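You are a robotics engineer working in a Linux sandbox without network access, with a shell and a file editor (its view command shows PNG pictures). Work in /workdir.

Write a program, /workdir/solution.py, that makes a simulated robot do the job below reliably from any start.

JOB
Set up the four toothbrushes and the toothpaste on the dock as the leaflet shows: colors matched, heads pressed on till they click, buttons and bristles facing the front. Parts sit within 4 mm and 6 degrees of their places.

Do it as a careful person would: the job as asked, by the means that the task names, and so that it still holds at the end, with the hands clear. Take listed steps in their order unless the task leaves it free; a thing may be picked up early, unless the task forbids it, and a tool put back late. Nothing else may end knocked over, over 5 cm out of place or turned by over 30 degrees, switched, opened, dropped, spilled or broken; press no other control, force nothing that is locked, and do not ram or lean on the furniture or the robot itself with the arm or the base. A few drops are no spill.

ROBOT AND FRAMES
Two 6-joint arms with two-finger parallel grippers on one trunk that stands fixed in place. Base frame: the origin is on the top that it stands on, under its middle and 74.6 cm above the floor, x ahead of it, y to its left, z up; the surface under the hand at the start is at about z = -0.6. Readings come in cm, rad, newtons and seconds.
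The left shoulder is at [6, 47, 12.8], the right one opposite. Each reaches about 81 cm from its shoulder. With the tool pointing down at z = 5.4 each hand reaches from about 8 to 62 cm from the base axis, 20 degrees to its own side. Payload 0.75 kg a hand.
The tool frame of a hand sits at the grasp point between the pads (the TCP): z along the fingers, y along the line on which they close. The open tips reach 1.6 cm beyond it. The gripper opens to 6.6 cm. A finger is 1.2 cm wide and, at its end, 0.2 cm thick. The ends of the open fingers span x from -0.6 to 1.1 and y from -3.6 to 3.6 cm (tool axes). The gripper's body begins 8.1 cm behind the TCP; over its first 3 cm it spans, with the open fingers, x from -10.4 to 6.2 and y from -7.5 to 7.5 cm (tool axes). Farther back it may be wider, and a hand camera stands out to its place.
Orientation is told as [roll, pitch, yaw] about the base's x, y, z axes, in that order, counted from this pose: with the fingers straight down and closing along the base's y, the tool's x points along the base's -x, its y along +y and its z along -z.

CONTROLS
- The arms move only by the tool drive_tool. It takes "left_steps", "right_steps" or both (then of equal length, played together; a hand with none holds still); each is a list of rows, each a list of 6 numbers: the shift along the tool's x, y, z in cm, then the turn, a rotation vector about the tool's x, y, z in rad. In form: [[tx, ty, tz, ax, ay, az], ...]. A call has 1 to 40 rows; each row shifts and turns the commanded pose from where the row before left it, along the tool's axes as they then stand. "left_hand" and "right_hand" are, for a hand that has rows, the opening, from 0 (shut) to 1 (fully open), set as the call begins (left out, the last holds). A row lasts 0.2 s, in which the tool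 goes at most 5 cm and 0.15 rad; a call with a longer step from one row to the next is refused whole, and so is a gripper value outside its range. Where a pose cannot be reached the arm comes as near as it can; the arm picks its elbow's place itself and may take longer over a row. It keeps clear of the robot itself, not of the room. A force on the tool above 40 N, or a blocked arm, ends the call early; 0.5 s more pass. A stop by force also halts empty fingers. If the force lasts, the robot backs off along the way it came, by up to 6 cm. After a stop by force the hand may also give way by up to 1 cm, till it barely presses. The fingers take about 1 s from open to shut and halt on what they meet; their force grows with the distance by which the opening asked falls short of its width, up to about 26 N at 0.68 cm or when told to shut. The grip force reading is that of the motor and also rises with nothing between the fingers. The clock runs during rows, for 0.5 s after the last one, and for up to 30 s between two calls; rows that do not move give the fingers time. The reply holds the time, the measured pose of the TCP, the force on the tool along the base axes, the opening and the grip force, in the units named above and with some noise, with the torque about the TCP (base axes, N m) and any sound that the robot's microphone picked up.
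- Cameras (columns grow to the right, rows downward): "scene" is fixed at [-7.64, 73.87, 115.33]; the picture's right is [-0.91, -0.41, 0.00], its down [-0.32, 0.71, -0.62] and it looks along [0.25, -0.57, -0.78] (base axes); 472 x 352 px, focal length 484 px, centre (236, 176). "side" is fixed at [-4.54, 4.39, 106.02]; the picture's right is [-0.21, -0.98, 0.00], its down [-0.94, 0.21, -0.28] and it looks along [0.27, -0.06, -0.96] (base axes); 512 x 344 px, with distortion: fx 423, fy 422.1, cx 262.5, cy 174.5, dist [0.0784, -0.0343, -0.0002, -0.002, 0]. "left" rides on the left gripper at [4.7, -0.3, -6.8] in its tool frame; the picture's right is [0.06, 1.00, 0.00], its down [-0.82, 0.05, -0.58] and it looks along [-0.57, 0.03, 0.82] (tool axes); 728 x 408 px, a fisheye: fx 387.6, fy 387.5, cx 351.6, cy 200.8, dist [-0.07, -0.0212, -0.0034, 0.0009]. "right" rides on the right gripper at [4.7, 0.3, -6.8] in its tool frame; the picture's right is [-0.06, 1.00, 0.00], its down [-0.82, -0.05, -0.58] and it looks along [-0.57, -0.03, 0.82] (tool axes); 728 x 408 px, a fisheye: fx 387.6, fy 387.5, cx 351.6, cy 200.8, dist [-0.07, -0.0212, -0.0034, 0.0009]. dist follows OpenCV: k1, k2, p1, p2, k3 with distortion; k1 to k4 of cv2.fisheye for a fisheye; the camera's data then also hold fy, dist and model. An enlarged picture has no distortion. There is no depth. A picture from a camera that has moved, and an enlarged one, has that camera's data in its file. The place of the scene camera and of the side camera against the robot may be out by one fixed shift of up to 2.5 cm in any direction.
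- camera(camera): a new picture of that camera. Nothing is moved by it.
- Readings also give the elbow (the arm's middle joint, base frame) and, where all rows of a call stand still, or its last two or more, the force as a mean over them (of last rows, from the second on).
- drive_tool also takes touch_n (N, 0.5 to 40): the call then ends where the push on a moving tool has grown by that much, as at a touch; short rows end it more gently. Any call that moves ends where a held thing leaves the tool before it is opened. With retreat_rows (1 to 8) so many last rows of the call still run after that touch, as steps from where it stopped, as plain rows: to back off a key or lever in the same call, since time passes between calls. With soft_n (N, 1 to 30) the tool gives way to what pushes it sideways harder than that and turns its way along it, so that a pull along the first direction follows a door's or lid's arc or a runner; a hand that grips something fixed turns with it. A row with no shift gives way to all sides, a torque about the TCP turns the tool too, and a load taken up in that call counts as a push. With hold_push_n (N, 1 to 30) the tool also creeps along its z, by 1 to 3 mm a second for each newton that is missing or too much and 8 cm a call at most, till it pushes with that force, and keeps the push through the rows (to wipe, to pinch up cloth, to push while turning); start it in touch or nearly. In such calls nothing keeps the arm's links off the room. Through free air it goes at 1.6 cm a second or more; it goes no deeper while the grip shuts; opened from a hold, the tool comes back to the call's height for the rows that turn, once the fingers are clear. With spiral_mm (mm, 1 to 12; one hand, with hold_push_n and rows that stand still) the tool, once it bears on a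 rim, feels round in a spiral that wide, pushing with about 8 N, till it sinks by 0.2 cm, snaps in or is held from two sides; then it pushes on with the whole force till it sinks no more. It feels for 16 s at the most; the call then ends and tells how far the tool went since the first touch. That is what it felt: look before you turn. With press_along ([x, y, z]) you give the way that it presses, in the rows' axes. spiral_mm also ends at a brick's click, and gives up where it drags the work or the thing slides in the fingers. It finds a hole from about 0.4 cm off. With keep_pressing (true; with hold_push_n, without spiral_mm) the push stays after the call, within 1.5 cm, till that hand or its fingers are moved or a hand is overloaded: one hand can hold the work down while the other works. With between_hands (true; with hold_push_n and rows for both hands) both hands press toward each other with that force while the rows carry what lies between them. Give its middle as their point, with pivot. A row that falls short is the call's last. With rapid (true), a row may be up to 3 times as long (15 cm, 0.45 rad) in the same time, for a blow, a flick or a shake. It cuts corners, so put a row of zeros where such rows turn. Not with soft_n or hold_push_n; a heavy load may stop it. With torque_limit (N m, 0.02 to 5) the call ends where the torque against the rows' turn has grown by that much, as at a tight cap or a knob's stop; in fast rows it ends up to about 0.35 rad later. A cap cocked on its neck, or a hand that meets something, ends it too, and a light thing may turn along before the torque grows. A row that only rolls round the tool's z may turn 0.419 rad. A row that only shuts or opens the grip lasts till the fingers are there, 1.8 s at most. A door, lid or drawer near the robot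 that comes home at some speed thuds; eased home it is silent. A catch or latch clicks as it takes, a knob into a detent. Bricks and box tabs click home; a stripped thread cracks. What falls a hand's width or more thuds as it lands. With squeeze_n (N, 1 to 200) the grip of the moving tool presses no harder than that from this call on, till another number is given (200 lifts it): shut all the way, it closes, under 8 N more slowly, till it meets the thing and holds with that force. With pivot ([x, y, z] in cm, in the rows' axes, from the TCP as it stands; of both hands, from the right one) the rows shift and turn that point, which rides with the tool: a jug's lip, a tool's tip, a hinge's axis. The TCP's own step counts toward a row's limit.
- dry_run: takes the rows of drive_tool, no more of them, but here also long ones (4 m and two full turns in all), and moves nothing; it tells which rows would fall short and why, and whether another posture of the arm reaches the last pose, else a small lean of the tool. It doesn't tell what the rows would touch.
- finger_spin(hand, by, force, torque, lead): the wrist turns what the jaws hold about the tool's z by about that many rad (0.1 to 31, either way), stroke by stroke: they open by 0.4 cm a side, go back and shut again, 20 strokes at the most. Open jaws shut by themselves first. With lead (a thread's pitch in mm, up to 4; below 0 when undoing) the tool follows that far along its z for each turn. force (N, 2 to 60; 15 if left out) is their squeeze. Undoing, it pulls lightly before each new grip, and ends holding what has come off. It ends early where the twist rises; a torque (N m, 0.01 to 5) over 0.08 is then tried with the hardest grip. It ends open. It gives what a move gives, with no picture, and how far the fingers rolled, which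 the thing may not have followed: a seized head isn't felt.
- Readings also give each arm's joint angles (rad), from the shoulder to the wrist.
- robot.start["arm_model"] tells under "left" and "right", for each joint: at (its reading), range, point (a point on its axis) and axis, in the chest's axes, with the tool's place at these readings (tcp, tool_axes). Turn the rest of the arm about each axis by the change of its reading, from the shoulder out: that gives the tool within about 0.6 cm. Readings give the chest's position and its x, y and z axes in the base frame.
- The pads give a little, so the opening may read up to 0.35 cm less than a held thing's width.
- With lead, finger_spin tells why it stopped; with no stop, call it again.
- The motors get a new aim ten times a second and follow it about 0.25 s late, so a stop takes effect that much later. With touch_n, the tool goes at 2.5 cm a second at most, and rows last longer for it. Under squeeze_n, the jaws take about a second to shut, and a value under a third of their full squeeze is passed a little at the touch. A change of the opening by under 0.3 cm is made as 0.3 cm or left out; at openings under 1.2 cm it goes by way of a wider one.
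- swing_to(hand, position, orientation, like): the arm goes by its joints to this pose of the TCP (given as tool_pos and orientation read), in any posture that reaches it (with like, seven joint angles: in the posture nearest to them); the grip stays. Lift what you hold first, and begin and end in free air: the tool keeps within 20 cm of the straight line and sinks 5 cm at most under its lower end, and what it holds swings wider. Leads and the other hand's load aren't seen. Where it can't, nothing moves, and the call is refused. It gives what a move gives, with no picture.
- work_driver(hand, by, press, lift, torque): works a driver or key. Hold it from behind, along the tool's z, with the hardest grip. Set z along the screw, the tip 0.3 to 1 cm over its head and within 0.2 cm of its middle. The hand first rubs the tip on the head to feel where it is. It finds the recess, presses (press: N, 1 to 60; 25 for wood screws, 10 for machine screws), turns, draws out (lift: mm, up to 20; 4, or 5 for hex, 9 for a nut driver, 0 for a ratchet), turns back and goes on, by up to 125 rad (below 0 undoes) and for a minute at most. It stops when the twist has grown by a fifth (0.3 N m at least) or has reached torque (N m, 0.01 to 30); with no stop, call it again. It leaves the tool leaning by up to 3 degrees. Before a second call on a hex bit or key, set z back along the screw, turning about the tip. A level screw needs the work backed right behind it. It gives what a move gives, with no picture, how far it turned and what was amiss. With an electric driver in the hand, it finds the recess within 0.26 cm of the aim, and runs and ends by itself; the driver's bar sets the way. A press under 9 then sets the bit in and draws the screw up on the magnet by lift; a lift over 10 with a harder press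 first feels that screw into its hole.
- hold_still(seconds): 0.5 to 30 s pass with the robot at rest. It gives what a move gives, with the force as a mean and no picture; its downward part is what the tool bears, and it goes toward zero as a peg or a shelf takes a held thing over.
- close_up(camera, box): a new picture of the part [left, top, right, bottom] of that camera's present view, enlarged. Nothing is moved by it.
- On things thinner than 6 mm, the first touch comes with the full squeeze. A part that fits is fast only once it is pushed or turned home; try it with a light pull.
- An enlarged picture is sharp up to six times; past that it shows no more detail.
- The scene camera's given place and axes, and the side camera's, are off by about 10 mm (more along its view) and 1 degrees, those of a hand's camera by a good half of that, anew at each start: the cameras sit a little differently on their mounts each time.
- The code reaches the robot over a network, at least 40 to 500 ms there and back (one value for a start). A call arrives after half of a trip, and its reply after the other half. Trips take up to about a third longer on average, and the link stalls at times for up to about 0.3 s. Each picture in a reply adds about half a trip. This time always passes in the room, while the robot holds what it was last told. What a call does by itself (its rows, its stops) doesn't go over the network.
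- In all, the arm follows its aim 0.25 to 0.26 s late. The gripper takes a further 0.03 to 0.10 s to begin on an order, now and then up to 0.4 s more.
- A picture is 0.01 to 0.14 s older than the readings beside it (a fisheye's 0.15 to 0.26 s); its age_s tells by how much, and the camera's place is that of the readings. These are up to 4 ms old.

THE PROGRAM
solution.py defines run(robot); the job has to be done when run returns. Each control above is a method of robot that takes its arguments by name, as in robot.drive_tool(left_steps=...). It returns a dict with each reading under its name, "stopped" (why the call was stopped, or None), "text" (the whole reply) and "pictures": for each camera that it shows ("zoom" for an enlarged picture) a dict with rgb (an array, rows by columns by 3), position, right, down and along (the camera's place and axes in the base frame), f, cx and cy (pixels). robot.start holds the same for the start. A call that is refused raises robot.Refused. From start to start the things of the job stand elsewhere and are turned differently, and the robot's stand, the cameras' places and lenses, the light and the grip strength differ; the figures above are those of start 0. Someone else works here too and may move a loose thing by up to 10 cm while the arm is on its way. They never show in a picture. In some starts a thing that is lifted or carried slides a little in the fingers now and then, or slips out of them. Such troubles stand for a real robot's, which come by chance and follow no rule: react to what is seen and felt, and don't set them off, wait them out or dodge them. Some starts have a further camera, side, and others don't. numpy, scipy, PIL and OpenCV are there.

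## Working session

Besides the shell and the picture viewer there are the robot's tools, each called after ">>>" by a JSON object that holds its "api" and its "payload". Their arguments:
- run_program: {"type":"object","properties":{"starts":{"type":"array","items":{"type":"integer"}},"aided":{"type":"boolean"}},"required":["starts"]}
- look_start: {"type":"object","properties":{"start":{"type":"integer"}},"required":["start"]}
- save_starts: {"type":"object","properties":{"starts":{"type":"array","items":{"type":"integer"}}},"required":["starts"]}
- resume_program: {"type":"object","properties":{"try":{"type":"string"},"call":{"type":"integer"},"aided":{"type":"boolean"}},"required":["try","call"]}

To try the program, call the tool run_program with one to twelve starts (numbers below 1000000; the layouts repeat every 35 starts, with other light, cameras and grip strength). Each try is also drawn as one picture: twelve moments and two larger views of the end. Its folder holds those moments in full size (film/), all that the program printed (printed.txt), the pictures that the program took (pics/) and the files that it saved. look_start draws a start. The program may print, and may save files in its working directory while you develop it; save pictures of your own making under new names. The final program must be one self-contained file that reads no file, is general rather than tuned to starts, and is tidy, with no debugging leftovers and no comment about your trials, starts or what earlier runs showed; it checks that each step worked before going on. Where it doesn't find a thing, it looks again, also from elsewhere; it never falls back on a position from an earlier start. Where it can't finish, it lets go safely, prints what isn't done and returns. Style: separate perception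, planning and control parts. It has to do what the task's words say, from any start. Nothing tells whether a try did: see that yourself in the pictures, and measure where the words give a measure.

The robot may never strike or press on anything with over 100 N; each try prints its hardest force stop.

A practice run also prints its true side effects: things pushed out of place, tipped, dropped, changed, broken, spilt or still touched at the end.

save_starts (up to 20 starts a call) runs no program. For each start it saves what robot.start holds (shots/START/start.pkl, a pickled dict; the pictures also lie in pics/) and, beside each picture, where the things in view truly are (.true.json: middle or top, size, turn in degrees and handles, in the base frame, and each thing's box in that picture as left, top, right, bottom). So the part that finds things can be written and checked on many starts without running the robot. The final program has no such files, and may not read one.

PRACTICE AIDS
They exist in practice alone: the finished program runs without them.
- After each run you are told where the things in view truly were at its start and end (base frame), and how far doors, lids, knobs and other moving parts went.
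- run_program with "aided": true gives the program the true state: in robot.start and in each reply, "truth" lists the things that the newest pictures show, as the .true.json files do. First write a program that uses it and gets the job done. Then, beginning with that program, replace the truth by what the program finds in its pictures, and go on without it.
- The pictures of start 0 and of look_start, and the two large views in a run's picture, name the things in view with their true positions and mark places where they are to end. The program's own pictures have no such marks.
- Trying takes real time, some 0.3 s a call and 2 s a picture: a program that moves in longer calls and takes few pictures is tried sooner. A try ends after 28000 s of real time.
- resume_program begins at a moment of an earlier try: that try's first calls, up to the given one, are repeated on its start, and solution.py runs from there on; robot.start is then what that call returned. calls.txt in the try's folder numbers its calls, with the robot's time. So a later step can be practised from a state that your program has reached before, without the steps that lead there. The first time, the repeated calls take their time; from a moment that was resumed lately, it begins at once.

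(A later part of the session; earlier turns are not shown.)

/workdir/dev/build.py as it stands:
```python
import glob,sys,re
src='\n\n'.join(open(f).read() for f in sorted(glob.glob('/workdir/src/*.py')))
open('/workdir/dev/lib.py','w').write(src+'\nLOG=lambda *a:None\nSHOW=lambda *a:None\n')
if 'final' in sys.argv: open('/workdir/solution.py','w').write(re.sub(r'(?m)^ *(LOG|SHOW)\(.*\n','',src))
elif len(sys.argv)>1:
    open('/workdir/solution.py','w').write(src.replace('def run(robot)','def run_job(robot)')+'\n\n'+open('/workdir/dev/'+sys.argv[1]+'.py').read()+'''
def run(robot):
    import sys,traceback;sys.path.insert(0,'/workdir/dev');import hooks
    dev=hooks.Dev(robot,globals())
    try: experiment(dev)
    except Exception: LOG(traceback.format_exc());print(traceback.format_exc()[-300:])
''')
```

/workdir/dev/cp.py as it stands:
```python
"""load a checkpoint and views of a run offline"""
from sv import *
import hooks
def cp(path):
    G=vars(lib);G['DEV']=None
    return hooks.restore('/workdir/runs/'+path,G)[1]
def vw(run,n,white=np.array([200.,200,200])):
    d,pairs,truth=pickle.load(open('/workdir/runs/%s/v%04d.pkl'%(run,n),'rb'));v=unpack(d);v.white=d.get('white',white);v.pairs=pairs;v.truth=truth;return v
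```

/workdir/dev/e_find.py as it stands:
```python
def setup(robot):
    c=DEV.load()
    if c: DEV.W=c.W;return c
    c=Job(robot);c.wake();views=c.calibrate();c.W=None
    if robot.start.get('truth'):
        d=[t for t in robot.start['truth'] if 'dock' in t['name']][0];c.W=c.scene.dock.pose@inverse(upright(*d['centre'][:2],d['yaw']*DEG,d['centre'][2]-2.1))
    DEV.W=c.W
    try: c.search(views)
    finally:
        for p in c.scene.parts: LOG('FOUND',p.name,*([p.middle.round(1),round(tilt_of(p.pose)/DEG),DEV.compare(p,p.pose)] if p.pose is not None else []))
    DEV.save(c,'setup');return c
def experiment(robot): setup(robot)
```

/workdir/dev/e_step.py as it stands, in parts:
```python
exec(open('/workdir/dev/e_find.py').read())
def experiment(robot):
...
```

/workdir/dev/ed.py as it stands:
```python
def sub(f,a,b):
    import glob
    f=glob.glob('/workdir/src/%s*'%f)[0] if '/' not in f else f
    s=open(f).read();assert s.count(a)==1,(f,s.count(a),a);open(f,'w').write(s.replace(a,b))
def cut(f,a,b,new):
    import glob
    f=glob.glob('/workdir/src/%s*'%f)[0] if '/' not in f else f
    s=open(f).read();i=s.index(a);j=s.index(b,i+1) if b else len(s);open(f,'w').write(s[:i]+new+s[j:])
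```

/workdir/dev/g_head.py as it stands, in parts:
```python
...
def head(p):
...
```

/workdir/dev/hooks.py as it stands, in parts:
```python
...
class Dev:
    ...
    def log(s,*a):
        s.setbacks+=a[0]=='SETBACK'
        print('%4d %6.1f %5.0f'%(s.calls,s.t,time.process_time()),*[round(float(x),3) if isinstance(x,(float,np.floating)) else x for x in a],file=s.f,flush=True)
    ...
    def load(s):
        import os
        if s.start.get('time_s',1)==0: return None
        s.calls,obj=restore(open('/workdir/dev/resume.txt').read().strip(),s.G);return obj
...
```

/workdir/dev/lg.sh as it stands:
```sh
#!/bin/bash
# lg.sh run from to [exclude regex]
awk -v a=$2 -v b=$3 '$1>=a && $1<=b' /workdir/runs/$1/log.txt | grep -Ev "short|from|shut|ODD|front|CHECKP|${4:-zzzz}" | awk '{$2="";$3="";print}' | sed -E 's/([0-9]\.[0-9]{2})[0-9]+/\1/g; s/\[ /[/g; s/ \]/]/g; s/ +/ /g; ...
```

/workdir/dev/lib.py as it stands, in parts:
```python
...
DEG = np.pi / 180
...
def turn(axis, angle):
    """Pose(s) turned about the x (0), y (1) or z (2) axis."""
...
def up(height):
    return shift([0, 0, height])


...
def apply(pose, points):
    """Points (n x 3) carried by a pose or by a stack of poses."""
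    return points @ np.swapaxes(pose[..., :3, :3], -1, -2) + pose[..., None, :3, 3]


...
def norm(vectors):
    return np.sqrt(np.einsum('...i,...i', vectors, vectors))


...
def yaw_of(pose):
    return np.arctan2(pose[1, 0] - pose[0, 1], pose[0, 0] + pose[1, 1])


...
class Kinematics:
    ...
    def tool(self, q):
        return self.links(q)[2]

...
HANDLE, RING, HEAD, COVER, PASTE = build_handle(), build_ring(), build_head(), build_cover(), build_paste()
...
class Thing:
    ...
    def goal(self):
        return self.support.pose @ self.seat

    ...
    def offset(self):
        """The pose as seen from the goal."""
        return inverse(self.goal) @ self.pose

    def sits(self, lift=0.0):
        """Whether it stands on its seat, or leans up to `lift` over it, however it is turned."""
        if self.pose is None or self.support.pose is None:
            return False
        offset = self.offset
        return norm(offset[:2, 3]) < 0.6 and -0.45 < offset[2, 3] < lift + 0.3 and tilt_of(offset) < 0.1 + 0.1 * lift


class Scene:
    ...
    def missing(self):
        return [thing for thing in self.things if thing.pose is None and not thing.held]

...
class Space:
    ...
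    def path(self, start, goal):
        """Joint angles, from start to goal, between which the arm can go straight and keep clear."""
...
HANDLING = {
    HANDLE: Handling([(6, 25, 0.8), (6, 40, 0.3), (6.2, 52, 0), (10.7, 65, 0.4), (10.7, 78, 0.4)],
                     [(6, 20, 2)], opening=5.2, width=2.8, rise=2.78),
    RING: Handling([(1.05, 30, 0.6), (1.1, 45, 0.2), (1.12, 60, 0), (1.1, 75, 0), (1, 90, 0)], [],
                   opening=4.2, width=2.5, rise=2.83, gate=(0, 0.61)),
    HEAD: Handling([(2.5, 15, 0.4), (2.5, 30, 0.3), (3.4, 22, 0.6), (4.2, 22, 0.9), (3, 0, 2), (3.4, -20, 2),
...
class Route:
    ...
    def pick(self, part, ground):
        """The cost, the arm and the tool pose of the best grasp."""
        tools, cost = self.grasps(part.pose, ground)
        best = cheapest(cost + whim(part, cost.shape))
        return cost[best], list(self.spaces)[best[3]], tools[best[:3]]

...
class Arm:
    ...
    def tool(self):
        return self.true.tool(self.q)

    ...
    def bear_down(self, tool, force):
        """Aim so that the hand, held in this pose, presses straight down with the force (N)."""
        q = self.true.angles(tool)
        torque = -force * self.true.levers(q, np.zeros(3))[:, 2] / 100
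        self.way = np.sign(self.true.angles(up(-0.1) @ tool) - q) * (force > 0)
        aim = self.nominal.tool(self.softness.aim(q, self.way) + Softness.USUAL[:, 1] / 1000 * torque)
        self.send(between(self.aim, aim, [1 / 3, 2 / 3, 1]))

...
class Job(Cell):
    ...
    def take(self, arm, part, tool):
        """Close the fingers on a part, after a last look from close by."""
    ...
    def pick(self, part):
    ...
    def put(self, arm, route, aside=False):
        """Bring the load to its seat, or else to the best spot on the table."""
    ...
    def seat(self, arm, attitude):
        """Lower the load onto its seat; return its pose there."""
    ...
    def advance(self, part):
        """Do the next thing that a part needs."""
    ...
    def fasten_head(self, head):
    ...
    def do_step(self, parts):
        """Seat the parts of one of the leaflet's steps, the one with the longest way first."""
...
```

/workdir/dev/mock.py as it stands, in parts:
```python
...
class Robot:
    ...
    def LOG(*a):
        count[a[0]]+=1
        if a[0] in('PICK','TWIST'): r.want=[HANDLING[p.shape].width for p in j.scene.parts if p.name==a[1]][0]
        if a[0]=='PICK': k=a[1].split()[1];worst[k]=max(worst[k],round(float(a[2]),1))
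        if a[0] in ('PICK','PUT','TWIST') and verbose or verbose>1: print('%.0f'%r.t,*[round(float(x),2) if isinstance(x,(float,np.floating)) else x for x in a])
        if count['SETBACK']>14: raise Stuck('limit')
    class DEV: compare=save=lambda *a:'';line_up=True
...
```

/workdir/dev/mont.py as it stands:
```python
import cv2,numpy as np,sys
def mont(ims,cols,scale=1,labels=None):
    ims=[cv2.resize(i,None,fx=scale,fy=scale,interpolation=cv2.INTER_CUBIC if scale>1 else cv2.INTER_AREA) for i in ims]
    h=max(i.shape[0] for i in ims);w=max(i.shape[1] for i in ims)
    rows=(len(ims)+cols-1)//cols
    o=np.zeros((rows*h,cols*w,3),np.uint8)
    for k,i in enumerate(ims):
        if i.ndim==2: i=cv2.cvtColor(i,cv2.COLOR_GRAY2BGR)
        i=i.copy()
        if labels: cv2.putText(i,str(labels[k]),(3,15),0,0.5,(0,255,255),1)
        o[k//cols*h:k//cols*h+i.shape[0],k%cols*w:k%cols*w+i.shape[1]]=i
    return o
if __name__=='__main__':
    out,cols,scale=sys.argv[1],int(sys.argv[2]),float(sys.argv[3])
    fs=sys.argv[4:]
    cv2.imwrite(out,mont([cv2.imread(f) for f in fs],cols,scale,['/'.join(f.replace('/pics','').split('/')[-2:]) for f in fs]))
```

```bash
cd /workdir && cat > /tmp/e2.py <<'E'
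from ed import sub,cut
sub('15','''        self.pose, self.last_place = None, place
        self.held = self.front_known = self.clicked = self.done = False''','''        self.pose, self.last_place = None, place
        self.held = self.front_known = self.done = False''')
sub('90','''        self.take(arm, part, tool)
        on_brush''','''        self.take(arm, part, tool)
        part.clicked = False
        on_brush''')
sub('90','        if head.clicked:\n','        if head.clicked or (head.tries > 10 and head.sits() and abs(yaw_of(head.offset)) < 0.1):\n')
E
PYTHONPATH=dev python3 /tmp/e2.py && cat > dev/e_cover.py <<'E'
exec(open('/workdir/dev/e_find.py').read())
def true_height(c,part,key,base):
    T=[(apply(c.W,np.array([t['centre']]))[0],t) for t in DEV.truth if key in t['name']];D=[t for t in DEV.robot.start['truth'] if 'dock' in t['name']][0]
    return [(round(t['centre'][2]-D['centre'][2]-base,1),t['tilt']) for p,t in T if norm((p-part.goal[:3,3])[:2])<1.5]
def experiment(robot):
    c=setup(robot);S=c.scene.steps
    c.do_step(S[0][1:2]);c.do_step(S[1][1:2]);head=S[2][1];seat=head.seat
    while not head.sits(1.8):
        with suppress(Setback): c.advance(head)
    def half(arm,tool):
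        for f in (6,10,14): arm.bear_down(up(arm.tool[2,3]-tool[2,3])@tool,f)
        arm.bear_down(arm.tool,0)
    c.press=half
    for off in (40,-20,45,-10,16,16):
        head.seat=seat@turn(2,off*DEG)
        with suppress(Setback): c.fasten_head(head)
    del c.press;head.seat=seat;LOG('FREE')
    c.do_step([head]);c.do_step(S[0][1:2])
    cover=min(S[3],key=lambda p:norm(p.middle-[25,-20,0]));cover.support=head.support
    for i in range(12):
        DEV.line_up=i%2;HANDLING[COVER].lift=(1.8,1.8,1.1,1.1)[i%4]
        try:
            if c.holder or c.scene.missing(): c.advance(cover)
            else: c.put(*c.pick(cover))
            LOG('DROP',DEV.line_up,HANDLING[COVER].lift,true_height(c,cover,'cover',16.4),cover.sits(),cover.sits(9) and cover.offset[2,3])
        except Setback as e: LOG('SETBACK',e)
E
python3 dev/build.py e_cover && python3 dev/mock.py '034*'
```

```text
034_start15 sim 810 cpu 19 {'PICK': 17, 'TWIST': 5, 'SETBACK': 0} {'handle': 1.1, 'ring': 0.6, 'head': 4.2, 'cover': 1.7, 'toothpaste': 0.3} []
034_start28 sim 849 cpu 22 {'PICK': 18, 'TWIST': 5, 'SETBACK': 0} {'handle': 0.6, 'ring': 0.7, 'head': 2.8, 'cover': 4.7, 'toothpaste': 0.4} []
034_start31 sim 833 cpu 20 {'PICK': 18, 'TWIST': 5, 'SETBACK': 0} {'handle': 0.7, 'ring': 3.7, 'head': 5.6, 'cover': 1.6, 'toothpaste': 0.3} []
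Trying anew: the pink head cannot be taken where it is
Trying anew: the pink head cannot be taken where it is
Trying anew: the pink head cannot be taken where it is
Trying anew: the pink head cannot be taken where it is
Trying anew: the pink head cannot be taken where it is
Trying anew: the pink head cannot be taken where it is
Trying anew: the pink head cannot be taken where it is
Trying anew: the pink head cannot be taken where it is
Trying anew: the pink head cannot be taken where it is
Trying anew: the pink head cannot be taken where it is
Trying anew: the pink head cannot be taken where it is
Trying anew: the pink head cannot be taken where it is
Trying anew: the pink head cannot be taken where it is
Trying anew: the pink head cannot be taken where it is
Trying anew: the pink head cannot be taken where it is
STUCK limitTraceback (most recent call last):
  File "/workdir/dev/mock.py", line 52, in <module>
    for run in sorted(glob.glob('/workdir/runs/%s'%sys.argv[1])): play(run[14:],int(sys.argv[2]) if len(sys.argv)>2 else 0)
                                                                  ~~~~^^^^^^^^^^^^^^^^^^^^^^^^^^^^^^^^^^^^^^^^^^^^^^^^^^^^^
  File "/workdir/dev/mock.py", line 48, in play
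    j.withdraw()
    ~~~~~~~~~~^^
  File "/workdir/dev/lib.py", line 2169, in withdraw
    self.park(arm)
    ~~~~~~~~~^^^^^
  File "/workdir/dev/lib.py", line 1614, in park
    arm.follow(self.space(arm).path(arm.q, self.REST))
    ~~~~~~~~~~^^^^^^^^^^^^^^^^^^^^^^^^^^^^^^^^^^^^^^^^
  File "/workdir/dev/lib.py", line 1489, in follow
    LOG('    short', self.side, pace, ((path[-1] - self.q) * 1000).round().astype(int), self.way.astype(int), (self.true.tool(path[-1]) - self.tool)[:3, 3].round(2))
    ~~~^^^^^^^^^^^^^^^^^^^^^^^^^^^^^^^^^^^^^^^^^^^^^^^^^^^^^^^^^^^^^^^^^^^^^^^^^^^^^^^^^^^^^^^^^^^^^^^^^^^^^^^^^^^^^^^^^^^^^^^^^^^^^^^^^^^^^^^^^^^^^^^^^^^^^^^^^^^^^^
  File "/workdir/dev/mock.py", line 36, in LOG
    if count['SETBACK']>14: raise Stuck('limit')
                            ^^^^^^^^^^^^^^^^^^^^
lib.Stuck: limit
```

>>> {"api": "run_program", "payload": {"starts": [15,28,31,12], "aided": true}}

```text
start 15: the program ran to its end; ended at 1142 s after 684 calls; force stops 0; side effects: none; picture: runs/035_start15/film.png
truly, at the start (base frame, cm): charging dock middle [25.3, 7.0, 1.3], turned 28.0 degrees; toothbrush handle middle [7.1, 33.5, 6.7], turned -100.0 degrees; marker ring middle [34.9, -23.7, 0.9], turned -79.0 degrees; head cover middle [14.6, -17.8, 3.4], turned -3.0 degrees; toothbrush handle middle [11.8, 26.1, 6.7], turned -49.0 degrees; marker ring middle [32.8, -12.9, 0.9], turned -79.0 degrees; head cover middle [11.0, -23.6, 3.4], turned -78.0 degrees; toothbrush handle middle [19.9, 47.7, 6.7], turned -111.0 degrees; marker ring middle [36.0, -29.1, 0.9], turned -79.0 degrees; head cover middle [48.2, -24.1, 3.4], turned 69.0 degrees; toothbrush handle middle [30.7, 29.0, 6.7], turned -45.0 degrees; marker ring middle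 [33.9, -18.3, 0.9], turned -79.0 degrees; head cover middle [36.6, -37.3, 3.4], turned 135.0 degrees; toothpaste dispenser middle [23.3, 25.3, 6.3], turned 42.0 degrees; brush head middle [28.5, -19.3, 3.8], turned -79.0 degrees; brush head middle [30.6, -30.1, 3.8], turned -79.0 degrees
truly, at the end (base frame, cm): charging dock middle [25.3, 7.0, 1.3], turned 28.0 degrees; toothbrush handle middle [7.1, 33.5, 6.7], turned -100.0 degrees; marker ring middle [34.8, -23.8, 0.9], turned -79.0 degrees; head cover middle [19.5, 4.0, 17.7], turned 23.0 degrees; toothbrush handle middle [19.5, 4.0, 8.1], turned 31.0 degrees; marker ring middle [19.6, 3.9, 13.1], turned 94.0 degrees; head cover middle [11.0, -23.6, 3.4], turned -78.0 degrees; toothbrush handle middle [19.9, 47.7, 6.7], turned -111.0 degrees; marker ring middle [35.9, -29.2, 0.9], turned -79.0 degrees; head cover middle [48.2, -24.1, 3.4], turned 69.0 degrees; toothbrush handle middle [30.7, 29.0, 6.7], turned -45.0 degrees; marker ring middle [33.8, -18.4, 0.9], turned -79.0 degrees; head cover middle [36.6, -37.3, 3.4], turned 135.0 degrees; toothpaste dispenser middle [23.3, 25.3, 6.3], turned 42.0 degrees; brush head middle [28.4, -19.4, 3.8], turned -79.0 degrees; brush head middle [19.5, 4.0, 17.3], turned 36.0 degrees

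start 28: the program ran to its end; ended at 1452 s after 743 calls; force stops 0; side effects: none; picture: runs/035_start28/film.png
truly, at the start (base frame, cm): charging dock middle [34.5, 1.4, 1.7], turned -101.0 degrees; toothbrush handle middle [24.2, 26.7, 7.1], turned -129.0 degrees; marker ring middle [26.3, -30.5, 1.3], turned -101.0 degrees; head cover middle [27.9, 12.8, 3.8], turned -14.0 degrees; toothbrush handle middle [32.7, 23.0, 7.1], turned -113.0 degrees; marker ring middle [28.3, -19.7, 1.3], turned -101.0 degrees; head cover middle [40.4, -13.8, 3.8], turned -11.0 degrees; toothbrush handle middle [53.9, 33.4, 7.1], turned -123.0 degrees; marker ring middle [25.2, -35.9, 1.3], turned -101.0 degrees; head cover middle [12.3, -9.5, 3.8], turned -156.0 degrees; toothbrush handle middle [45.5, 14.9, 7.1], turned -78.0 degrees; marker ring middle [27.3, -25.1, 1.3], turned -101.0 degrees; head cover middle [40.3, -23.4, 3.8], turned -117.0 degrees; toothpaste dispenser middle [17.3, 20.6, 6.7], turned -163.0 degrees; brush head middle [21.1, -25.2, 1.1], turned -175.0 degrees; brush head middle [19.8, -34.9, 4.2], turned -101.0 degrees
truly, at the end (base frame, cm): charging dock middle [34.5, 1.4, 1.7], turned -101.0 degrees; toothbrush handle middle [24.2, 26.7, 7.1], turned -129.0 degrees; marker ring middle [26.2, -30.5, 1.3], turned -101.0 degrees; head cover middle [27.9, 12.8, 3.8], turned -14.0 degrees; toothbrush handle middle [35.8, 7.8, 8.5], turned -104.0 degrees; marker ring middle [35.8, 7.7, 13.5], turned -16.0 degrees; head cover middle [40.4, -13.8, 3.8], turned -11.0 degrees; toothbrush handle middle [53.9, 33.4, 7.1], turned -123.0 degrees; marker ring middle [25.2, -35.9, 1.3], turned -101.0 degrees; head cover middle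 [12.3, -9.5, 3.8], turned -156.0 degrees; toothbrush handle middle [45.5, 14.9, 7.1], turned -78.0 degrees; marker ring middle [27.2, -25.1, 1.3], turned -101.0 degrees; head cover middle [35.6, 8.0, 18.7], turned -94.0 degrees; toothpaste dispenser middle [17.3, 20.6, 6.7], turned -163.0 degrees; brush head middle [21.0, -25.2, 1.1], turned -174.0 degrees; brush head middle [35.8, 7.8, 17.7], turned -103.0 degrees

start 31: the program ran to its end; ended at 1109 s after 600 calls; force stops 0; side effects: none; picture: runs/035_start31/film.png
truly, at the start (base frame, cm): charging dock middle [34.0, 15.8, 1.7], turned -78.0 degrees; toothbrush handle middle [18.0, 27.0, 7.1], turned -81.0 degrees; marker ring middle [37.7, -21.5, 1.3], turned -64.0 degrees; head cover middle [48.8, -4.7, 3.8], turned -126.0 degrees; toothbrush handle middle [25.3, 35.7, 7.1], turned -104.0 degrees; marker ring middle [32.9, -11.6, 1.3], turned -64.0 degrees; head cover middle [43.7, 8.5, 3.8], turned -82.0 degrees; toothbrush handle middle [30.7, 46.6, 7.1], turned -108.0 degrees; marker ring middle [40.1, -26.4, 1.3], turned -64.0 degrees; head cover middle [26.1, 1.2, 3.8], turned 55.0 degrees; toothbrush handle middle [41.0, 27.9, 7.1], turned -88.0 degrees; marker ring middle [35.3, -16.5, 1.3], turned -64.0 degrees; head cover middle [50.4, 1.7, 3.8], turned -88.0 degrees; toothpaste dispenser middle [9.8, 13.8, 6.7], turned -117.0 degrees; brush head middle [27.7, -12.7, 1.0], turned 113.0 degrees; brush head middle [35.2, -28.8, 4.2], turned -64.0 degrees
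truly, at the end (base frame, cm): charging dock middle [34.0, 15.8, 1.7], turned -78.0 degrees; toothbrush handle middle [17.9, 26.9, 7.1], turned -81.0 degrees; marker ring middle [37.7, -21.5, 1.3], turned -64.0 degrees; head cover middle [48.8, -4.7, 3.8], turned -126.0 degrees; toothbrush handle middle [21.3, 27.0, 1.0], turned -148.0 degrees; marker ring middle [18.6, 31.2, 0.9], turned -148.0 degrees; head cover middle [43.7, 8.5, 3.8], turned -82.0 degrees; toothbrush handle middle [30.7, 46.6, 7.1], turned -108.0 degrees; marker ring middle [40.1, -26.4, 1.3], turned -64.0 degrees; head cover middle [20.2, 10.5, 3.8], turned 34.0 degrees; toothbrush handle middle [41.0, 27.9, 7.1], turned -88.0 degrees; marker ring middle [35.3, -16.5, 1.3], turned -64.0 degrees; head cover middle [50.4, 1.7, 3.8], turned -88.0 degrees; toothpaste dispenser middle [9.8, 13.8, 6.7], turned -117.0 degrees; brush head middle [27.7, -12.7, 1.0], turned 113.0 degrees; brush head middle [16.4, 34.8, 1.0], turned -148.0 degrees

start 12: the program ran to its end; ended at 1198 s after 690 calls; force stops 0; side effects: none; picture: runs/035_start12/film.png
truly, at the start (base frame, cm): charging dock middle [23.7, 4.2, 1.2], turned -47.0 degrees; toothbrush handle middle [34.0, 23.0, 6.6], turned -140.0 degrees; marker ring middle [19.8, -29.3, 0.9], turned -103.0 degrees; head cover middle [5.2, -21.0, 3.3], turned 141.0 degrees; toothbrush handle middle [29.1, 32.4, 6.6], turned -78.0 degrees; marker ring middle [22.3, -18.6, 0.9], turned -103.0 degrees; head cover middle [47.3, -29.1, 3.3], turned -44.0 degrees; toothbrush handle middle [44.4, 27.1, 6.6], turned -75.0 degrees; marker ring middle [18.5, -34.7, 0.9], turned -103.0 degrees; head cover middle [34.3, -26.5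, 3.3], turned 98.0 degrees; toothbrush handle middle [42.0, 17.6, 6.6], turned -91.0 degrees; marker ring middle [21.0, -24.0, 0.9], turned -103.0 degrees; head cover middle [22.3, -11.9, 3.3], turned 130.0 degrees; toothpaste dispenser middle [31.0, 40.2, 6.2], turned -95.0 degrees; brush head middle [17.1, -21.3, 0.7], turned -12.0 degrees; brush head middle [13.1, -33.4, 3.7], turned -103.0 degrees
truly, at the end (base frame, cm): charging dock middle [23.7, 4.2, 1.2], turned -47.0 degrees; toothbrush handle middle [34.0, 23.0, 6.6], turned -140.0 degrees; marker ring middle [19.6, -29.5, 0.9], turned -103.0 degrees; head cover middle [5.2, -21.0, 3.3], turned 141.0 degrees; toothbrush handle middle [19.2, 8.9, 8.0], turned -47.0 degrees; marker ring middle [19.2, 8.9, 13.1], turned -139.0 degrees; head cover middle [47.3, -29.1, 3.3], turned -44.0 degrees; toothbrush handle middle [44.4, 27.1, 6.6], turned -75.0 degrees; marker ring middle [18.4, -34.8, 0.9], turned -103.0 degrees; head cover middle [34.3, -26.5, 3.3], turned 98.0 degrees; toothbrush handle middle [42.0, 17.6, 6.6], turned -91.0 degrees; marker ring middle [20.9, -24.1, 0.9], turned -103.0 degrees; head cover middle [19.2, 8.9, 17.6], turned -108.0 degrees; toothpaste dispenser middle [31.0, 40.2, 6.2], turned -95.0 degrees; brush head middle [16.9, -21.5, 0.7], turned -10.0 degrees; brush head middle [19.2, 8.9, 17.2], turned -48.0 degrees
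```

```bash
cd /workdir && for s in 15 28 31 12; do echo == $s; grep -E "skew|TWIST.*head|FREE|snap|DROP|SETB|Error" runs/035_start$s/log.txt | grep -v ODD | awk '{$2="";$3="";print}' | sed -E 's/pitch.*//; s/([0-9]\.[0-9]{2})[0-9]+/\1/g; s/ +/ /g; s/pink head //; s/True True//; s/np.float64//' | cut -c1-64 | tr '\n' ';'; echo; done
```

```text
== 15
209 skew 42.37 handle 0.78  z 1.49;209 TWIST left -42.37 -42.37 rise 0.12 z 1.49 ;224 skew 58.21 handle 1.93  z 1.45;224 TWIST left -58.21 -58.21 rise 0.12 z 1.45 ;238 skew -66.17 handle 1.34  z 1.46;238 TWIST left 66.17 66.17 rise 0.12 z 1.46 ;252 skew 54.22 handle 1.43  z 1.50;252 TWIST left -54.22 -54.22 rise 0.12 z 1.50 ;266 skew -24.08 handle 0.76  z 1.44;266 TWIST right 24.08 24.08 rise 0.12 z 1.44 ;279 skew 0.18 handle 0.76  z 1.59;279 TWIST left -0.18 -0.18 rise 0 z 1.59 ;292 FREE;297 skew 13.02 handle 3.71  z 0.68;297 TWIST right -13.02 -13.02 rise -0.3 z 0.68 ;309 skew 3.69 handle -0.11  z 0.65;309 TWIST left -3.69 -3.69 rise 0 z 0.65 ;321 press 26 [-0.03 -0.02 -0.54 0.00 -0.00 -0.00] [0.2, 1.0, 18.;330 skew -10.39 handle -4.04  z 0.02;368 DROP 0 1.8 [(0.0, 0)] True -0.10;398 DROP 1 1.8 [(0.0, 0)] True -0.05;427 DROP 0 1.1 [(0.7, 1)] False 0.61;462 DROP 1 1.1 [(0.0, 0)] True -0.07;488 DROP 0 1.8 [(0.7, 2)] False 0.63;519 DROP 1 1.8 [(0.7, 0)] False 0.62;543 DROP 0 1.1 [(0.7, 0)] False 0.65;572 DROP 1 1.1 [(0.0, 0)] True -0.10;596 DROP 0 1.8 [(0.7, 0)] False 0.62;627 DROP 1 1.8 [(0.0, 0)] True -0.08;651 DROP 0 1.1 [(0.0, 0)] True -0.07;684 DROP 1 1.1 [(0.0, 0)] True -0.07;
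== 28
269 skew -90.55 handle -1.05  z 1.50;269 TWIST left 90.55 90.55 rise 0.12 z 1.50 ;283 skew 58.38 handle -0.36  z 1.55;283 TWIST left -58.38 -58.38 rise 0.12 z 1.55 ;296 skew -64.80 handle -1.14  z 1.50;296 TWIST left 64.80 64.80 rise 0.12 z 1.50 ;308 skew 55.25 handle -1.38  z 1.56;308 TWIST left -55.25 -55.25 rise 0.12 z 1.56 ;320 skew -31.57 handle -1.49  z 1.55;320 TWIST left 31.57 31.57 rise 0.12 z 1.55 ;332 skew -1.63 handle -0.55  z 1.51;332 TWIST left 1.63 1.63 rise 0 z 1.51 ;344 FREE;348 skew 14.80 handle -0.49  z 0.55;348 TWIST left -14.80 -14.80 rise -0.3 z 0.55 ;360 skew 1.85 handle -3.57  z 0.50;360 TWIST left -1.85 -1.85 rise 0 z 0.50 ;370 press 23 [ 0.09 0.19 -0.61 0.00 -0. 0.00] [-2.6, 4.8, 15.7] ;378 skew 1.74 handle -4.64  z 0.09;419 SETBACK the clear cover did not go home;447 DROP 1 1.8 [(0.0, 0)] True -0.03;479 DROP 0 1.1 [(0.7, 1)] False 0.57;510 DROP 1 1.1 [(0.0, 0)] True -0.04;536 DROP 0 1.8 [(0.6, 2)] False 0.59;567 DROP 1 1.8 [(0.0, 0)] True -0.04;593 DROP 0 1.1 [(0.6, 2)] False 0.64;626 DROP 1 1.1 [(0.7, 0)] False 0.61;650 DROP 0 1.8 [(0.7, 1)] False 0.57;686 DROP 1 1.8 [(0.0, 0)] True -0.06;710 DROP 0 1.1 [(0.6, 1)] False 0.33;743 DROP 1 1.1 [(0.6, 3)] False 0.59;
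== 31
227 skew -40.14 handle -1.03  z 1.45;227 TWIST left 40.14 40.14 rise 0.12 z 1.45 ;241 skew 57.98 handle 1.20  z 1.54;241 TWIST left -57.98 -57.98 rise 0.12 z 1.54 ;253 skew -65.20 handle 0.95  z 1.57;253 TWIST left 65.20 65.20 rise 0.12 z 1.57 ;265 skew 55.07 handle 0.90  z 1.53;265 TWIST left -55.07 -55.07 rise 0.12 z 1.53 ;277 skew -23.75 handle 0.55  z 1.52;277 TWIST left 23.75 23.75 rise 0.12 z 1.52 ;290 skew -2.70 handle 0.50  z 1.47;290 TWIST left 2.70 2.70 rise 0 z 1.47 ;302 FREE;306 skew 16.58 handle 0.48  z 0.61;306 TWIST left -16.58 -16.58 rise -0.3 z 0.61 ;318 skew 3.77 handle -4.12  z 0.61;318 TWIST left -3.77 -3.77 rise 0 z 0.61 ;328 press 23 [ 0.03 -0.04 -0.56 0.00 0.00 -0.00] [3.9, -4.7, 21.;337 skew 1.23 handle -4.12  z 0.07;380 DROP 0 1.8 [(0.7, 1)] False 0.65;409 DROP 1 1.8 [(0.0, 0)] True -0.06;437 DROP 0 1.1 [(0.7, 1)] False 0.67;457 SETBACK the clear cover did not go home;474 DROP 0 1.8 [(0.7, 1)] False 0.62;513 DROP 1 1.8 [(0.6, 3)] False 0.58;535 SETBACK the clear cover did not go home;547 SETBACK the pink handle is not where it was;556 DROP 0 1.8 [] False False;564 DROP 1 1.8 [] False False;582 DROP 0 1.1 [] False False;600 DROP 1 1.1 [] False False;
== 12
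216 skew 18.15 handle 2.47  z 1.56;216 TWIST left -18.15 -18.15 rise 0.12 z 1.56 ;231 skew 57.63 handle 1.90  z 1.47;231 TWIST left -57.63 -57.63 rise 0.12 z 1.47 ;245 skew -65.08 handle 2.09  z 1.53;245 TWIST left 65.08 65.08 rise 0.12 z 1.53 ;258 skew 54.79 handle 2.70  z 1.51;258 TWIST left -54.79 -54.79 rise 0.12 z 1.51 ;271 skew -25.48 handle 2.25  z 1.52;271 TWIST left 25.48 25.48 rise 0.12 z 1.52 ;284 skew 0.95 handle 2.30  z 1.59;284 TWIST left -0.95 -0.95 rise 0 z 1.59 ;296 FREE;301 skew 23.53 handle 1.92  z 0.69;301 TWIST left -23.53 -23.53 rise -0.3 z 0.69 ;314 skew -4.55 handle -1.66  z 0.75;314 TWIST left 4.55 4.55 rise 0 z 0.75 ;326 press 29 [ 0.02 -0.01 -0.69 0.00 0.00 0. ] [-1.7, 2.9, 21.6];335 skew -1.08 handle -0.57  z 0.16;366 DROP 0 1.8 [(0.7, 2)] False 0.57;401 DROP 1 1.8 [(0.7, 3)] False 0.60;427 DROP 0 1.1 [(0.7, 2)] False 0.56;460 DROP 1 1.1 [(0.0, 0)] True -0.04;486 DROP 0 1.8 [(0.7, 1)] False 0.66;519 DROP 1 1.8 [(0.0, 0)] True -0.04;543 DROP 0 1.1 [(0.7, 0)] False 0.62;576 DROP 1 1.1 [(0.0, 0)] True -0.04;604 DROP 0 1.8 [(0.7, 2)] False 0.58;635 DROP 1 1.8 [(0.0, 0)] True -0.03;661 DROP 0 1.1 [(0.7, 2)] False 0.68;690 DROP 1 1.1 [(0.0, 0)] True -0.02;
```

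```bash
cd /workdir && dev/lg.sh 035_start31 513 548 | cut -c1-140; echo; dev/lg.sh 035_start31 452 458| cut -c1-140;echo; dev/lg.sh 035_start28 414 420| cut -c1-140
```

```text
513 seat .73 1.0 [-.00 -.05 -.09] tilt .6 eye [-16.98 .78 11.95]
513 on seat clear cover .69 1.0 (array([-.08, -.03, .58, -.02, -.02, .]), '| T [-.21 -.12 -.1] tilt 3') elev 25
513 DROP 1 1.8 [(.6, 3)] False .58
515 refit clear cover .74 1.0 [-.04 -.03 -.00] tilt 2.8 | T [-.07 -.1 -.1] tilt 3
515 PICK clear cover .29 left 1 pitch 69.79 [33.33 22.01 21.25] [-.87 -.14 1.84 .27 1.21 -.89]
518 refit clear cover .76 1.0 [.05 .01 .01] tilt 2.7 | T [-.14 -.11 -.11] tilt 3
519 at [.04 -.07 -.03 .00 -. .00]
522 hold .77 .64 2.47 [.01 .01 -.09 -.00 -.00 .00] | T [-.06 -.13 -.08] tilt 2
522 PUT clear cover True -10.0 hold 5.31 70.66 [-.85 -.13 1.86 .24 1.18 -.68]
524 hold .68 .71 2.47 [-.12 -.00 .04 -.00 .02 .] | T [-.31 .01 -.14] tilt 4
524 seat .79 1.0 [-.01 -.00 .01] tilt .6 eye [-10.78 -7.63 20.57]
526 hold .73 .65 2.47 [.08 .02 -.02 -. -.02 -.] | T [-.16 -.12 -.13] tilt 2
528 hold .72 .66 2.47 [-.12 -.00 .10 -. .03 .] | T [-.23 -.05 -.08] tilt 0
528 seat .0 .0 [. . .] tilt .6 eye [-5.47 .72 18.56]
528 over [-.06 .02 .06] [. -. -.]
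530 hold .70 .64 2.47 [-.02 .00 .02 -.00 .00 .] | T [-.29 -.02 -.03] tilt 0
530 seat .0 .0 [. . .] tilt .6 eye [-5.54 .79 18.73]
530 over [-.01 -.05 -.08] [. -. -.]
532 hold .69 .64 2.47 [.00 .00 -.00 .00 .00 -.00] | T [-.26 -.06 -.04] tilt 0
532 down 7.18 [-.17 .14 7.10] tilt 2.5 [7.6, -8.8, 6.0]
534 hold .71 .64 2.47 [.01 .00 -.03 .00 -.00 -.00] | T [-.19 -.04 -.13] tilt 1
534 down 1.15 [-.29 .27 1.58] tilt 2.0 [4.5, -6.1, 6.1]
535 SETBACK the clear cover did not go home
535 PUT clear cover True -.0 hold 5.35 68.63 [-.90 -.12 1.85 .33 1.21 -.92]
537 hold .68 .72 2.47 [-.01 -.00 .02 .00 .00 -.] | T [-.38 -.08 -.1] tilt 0
537 seat .21 1.0 [.33 .14 .22] tilt .5 eye [-10.94 -7.33 20.21]
539 refit orange handle .88 .85 [-.00 .20 -.02] tilt .2 | T [-.08 -.2 .04] tilt 0 dyaw -88.7
540 refit pink handle .39 .46 [-.03 -.01 -.10] tilt .8
543 refit orange handle .86 1.0 [-.01 -.01 -.02] tilt .2 | T [-.07 -.19 .07] tilt 0 dyaw -88.7
544 refit pink handle .54 .47 [-.11 .35 .05] tilt 1.6
546 refit orange handle .46 .33 [.02 .03 .08] tilt .4 | T [-.11 -.26 -.02] tilt 0 dyaw -88.7
547 refit pink handle .21 .59 [-.22 -.49 .01] tilt .5
547 SETBACK the pink handle is not where it was

452 hold .7 .66 2.47 [.00 .00 -.00 . -. -.] | T [-.12 -.11 -.18] tilt 0
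452 seat .0 .0 [. . .] tilt .4 eye [-5.59 .56 18.67]
452 over [-.00 .02 -.06] [. . .]
454 hold .72 .67 2.47 [-.12 .03 .06 .00 .03 -.00] | T [-.26 -.12 -.15] tilt 0
454 down 7.18 [-.22 -.00 7.14] tilt 2.1 [6.9, -9.1, 7.0]
456 hold .74 .63 2.47 [.09 -.02 -.04 -.00 -.01 .00] | T [-.13 -.05 -.11] tilt 1
456 down 1.15 [-.20 -.03 2.19] tilt .9 [4.1, -6.2, 12.3]
457 SETBACK the clear cover did not go home
457 PUT clear cover True .0 hold 5.41 69.39 [-.86 -.14 1.86 .27 1.17 -.71]

414 hold .73 .66 2.48 [.00 .00 -.00 .00 -.00 -.00] | T [-.15 -.14 .] tilt 2
414 seat .0 .0 [. . .] tilt .1 eye [-6.08 -5.64 12.89]
414 over [.02 .01 .05] [. . -.]
416 hold .76 .66 2.48 [.00 -.00 -.00 -. -.00 .] | T [-.07 -.16 -.08] tilt 2
416 down 7.18 [-.13 .04 7.13] tilt .2 [8.6, 21.2, 5.2]
418 hold .78 .66 2.48 [.00 .00 -.00 .00 -.00 -.00] | T [-.14 -.15 -.05] tilt 3
418 down 1.85 [-.13 -.22 2.30] tilt .5 [5.5, 13.4, 1.5]
419 SETBACK the clear cover did not go home
419 PUT clear cover True 50.0 hold 3.00 43.09 [1.22 .5 1.24 -.62 .71 .82]
```

```bash
cd /workdir && python3 - <<'E'
import pickle,glob
for n in (518,522,530,532,534,537):
    T=pickle.load(open('/workdir/runs/035_start31/v%04d.pkl'%n,'rb'))[2]
    print(n,[(t['name'][-6:],t['centre'],t['yaw'],t['tilt']) for t in T if t['centre'][2]>7.5 or t['tilt']>50])
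E
awk '$1>=532 && $1<=537' runs/035_start31/log.txt | grep -E "short|ODD" | cut -c1-200; python3 dev/mont.py view/m.png 3 0.6 runs/035_start31/v053[247]*.jpg
```

```text
518 [('handle', [32.8, 22.1, 8.5], -78.0, 0), ('r ring', [32.8, 22.0, 13.5], -12.0, 0), (' cover', [32.6, 22.3, 18.7], -172.0, 3), ('h head', [27.7, -12.7, 1.0], 113.0, 90), ('h head', [32.8, 22.1, 17.7], -75.0, 0)]
522 [('handle', [32.8, 22.1, 8.5], -78.0, 0), ('r ring', [32.8, 22.0, 13.5], -12.0, 0), (' cover', [32.7, 22.5, 27.8], -172.0, 2), ('h head', [27.7, -12.7, 1.0], 113.0, 90), ('h head', [32.8, 22.1, 17.7], -75.0, 0)]
530 [('handle', [32.8, 22.1, 8.5], -78.0, 0), ('r ring', [32.8, 22.0, 13.5], -12.0, 0), (' cover', [32.5, 22.2, 26.4], 178.0, 0), ('h head', [27.7, -12.7, 1.0], 113.0, 90), ('h head', [32.8, 22.1, 17.7], -75.0, 0)]
532 [('handle', [32.8, 22.1, 8.5], -78.0, 0), ('r ring', [32.8, 22.0, 13.5], -12.0, 0), (' cover', [32.5, 22.2, 25.3], 178.0, 0), ('h head', [27.7, -12.7, 1.0], 113.0, 90), ('h head', [32.8, 22.1, 17.7], -75.0, 0)]
534 [('handle', [32.8, 22.1, 8.5], -78.0, 0), ('r ring', [32.8, 22.1, 13.5], -12.0, 0), (' cover', [32.4, 22.4, 19.7], 179.0, 1), ('h head', [27.7, -12.7, 1.0], 113.0, 90), ('h head', [32.7, 22.1, 17.7], -74.0, 1)]
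537 [('handle', [21.3, 27.0, 1.0], -148.0, 90), ('r ring', [18.6, 31.2, 0.9], -148.0, 90), (' cover', [27.1, 14.9, 27.8], -172.0, 0), ('h head', [27.7, -12.7, 1.0], 113.0, 90), ('h head', [16.4, 34.8, 1.0], -148.0, 90)]
 535  971.0    79     short left 0.3 [-4 -1  0  5 -2 -8] [ 1  1 -1 -1  1  1] [-0.01 -0.05  0.04]
 536  973.8    80 ODD drive_tool ['heard: thud']
 536  973.8    80     short left 0.8 [-4  3 -1  3  3 -7] [-1  1 -1  1  1 -1] [-0.07 -0.08 -0.08]
```

View /workdir/view/m.png

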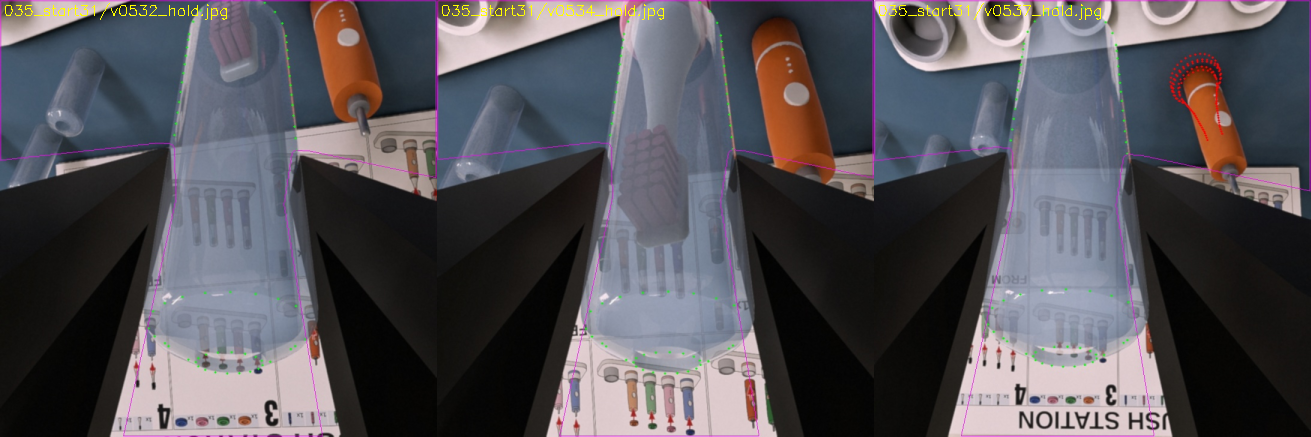

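```bash
cd /workdir && cat > dev/tufts.py <<'E'
"""errors of the bristle angle against the truth"""
import sys; sys.path.insert(0,'/workdir/dev')
from cp import *
import re,glob
def cases(pat):
  for f in sorted(glob.glob('/workdir/runs/%s*/log.txt'%pat)):
    L=open(f).read().split('\n')
    for i,l in enumerate(L):
        w=l.split()
        if len(w)>4 and w[3]=='fine' and 'dyaw' in l and 'head' in L[i-3]:
            yield f.split('/')[3],int(w[0]),float(w[4]),float(w[-1]),*map(float,L[i-1].split()[4:6]),int(L[i-2].split()[5])
if __name__=='__main__':
  C=list(cases(sys.argv[1]));e=np.array([c[3] for c in C]);print(len(C),np.percentile(abs(e),[50,75,90,100]))
  for c in C:
    if abs(c[3])>2.2: print(c)
  print(' '.join('%.0f/%.0f'%c[4:6] for c in C if abs(c[3])<=2.2))
E
python3 dev/tufts.py '03[45]'
```

```text
55 [ 0.4   1.    1.68 80.7 ]
('035_start12', 301, 7.25, -7.6, 7.586, 20.118, 0)
('035_start15', 180, -20.0, 80.7, 124.847, 82.549, 22)
('035_start15', 330, -14.25, 13.5, -13.648, 21.822, 0)
('035_start28', 320, -5.75, 3.0, -8.677, 23.382, 0)
-55/27 49/77 -33/25 -31/35 55/82 -1/23 53/35 57/46 160/83 16/56 -71/51 95/25 -29/42 -83/40 -4/41 154/74 -35/32 -14/43 30/41 -75/53 46/33 -58/58 -21/58 18/39 -91/32 -61/42 -23/27 -43/41 -32/41 -34/48 -30/42 -19/33 60/81 26/33 -34/48 -2/46 -65/60 -37/38 -47/32 -15/40 -24/40 28/53 33/27 -52/39 6/42 -67/45 -35/26 -33/38 -31/28 -2/26 -27/50
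```

```bash
cd /workdir && awk '$1==180' runs/035_start15/log.txt | cut -c1-150; python3 dev/mont.py view/m.png 3 0.55 runs/035_start15/v0180*.jpg runs/035_start15/v0330*.jpg runs/035_start12/v0301*.jpg
```

```text
 180  355.4    44   refit pink head 0.841 1.0 [-0.005 -0.005  0.103] tilt 5.1 | T [ 0.05  0.34 -0.18] tilt 0 dyaw -79.3
 180  355.4    44   front 0 22 0.741 -0.83
 180  355.4    44   from 124.847 82.549
 180  355.4    45   fine -20.0 | T [ 0.05  0.34 -0.18] tilt 0 dyaw 80.7
 180  355.4    45 PICK pink head 0.302 right 1 pitch 79.689 [ 30.397 -30.965   5.124] [ 0.669  0.03   2.21  -0.123  0.967  2.23 ]
```

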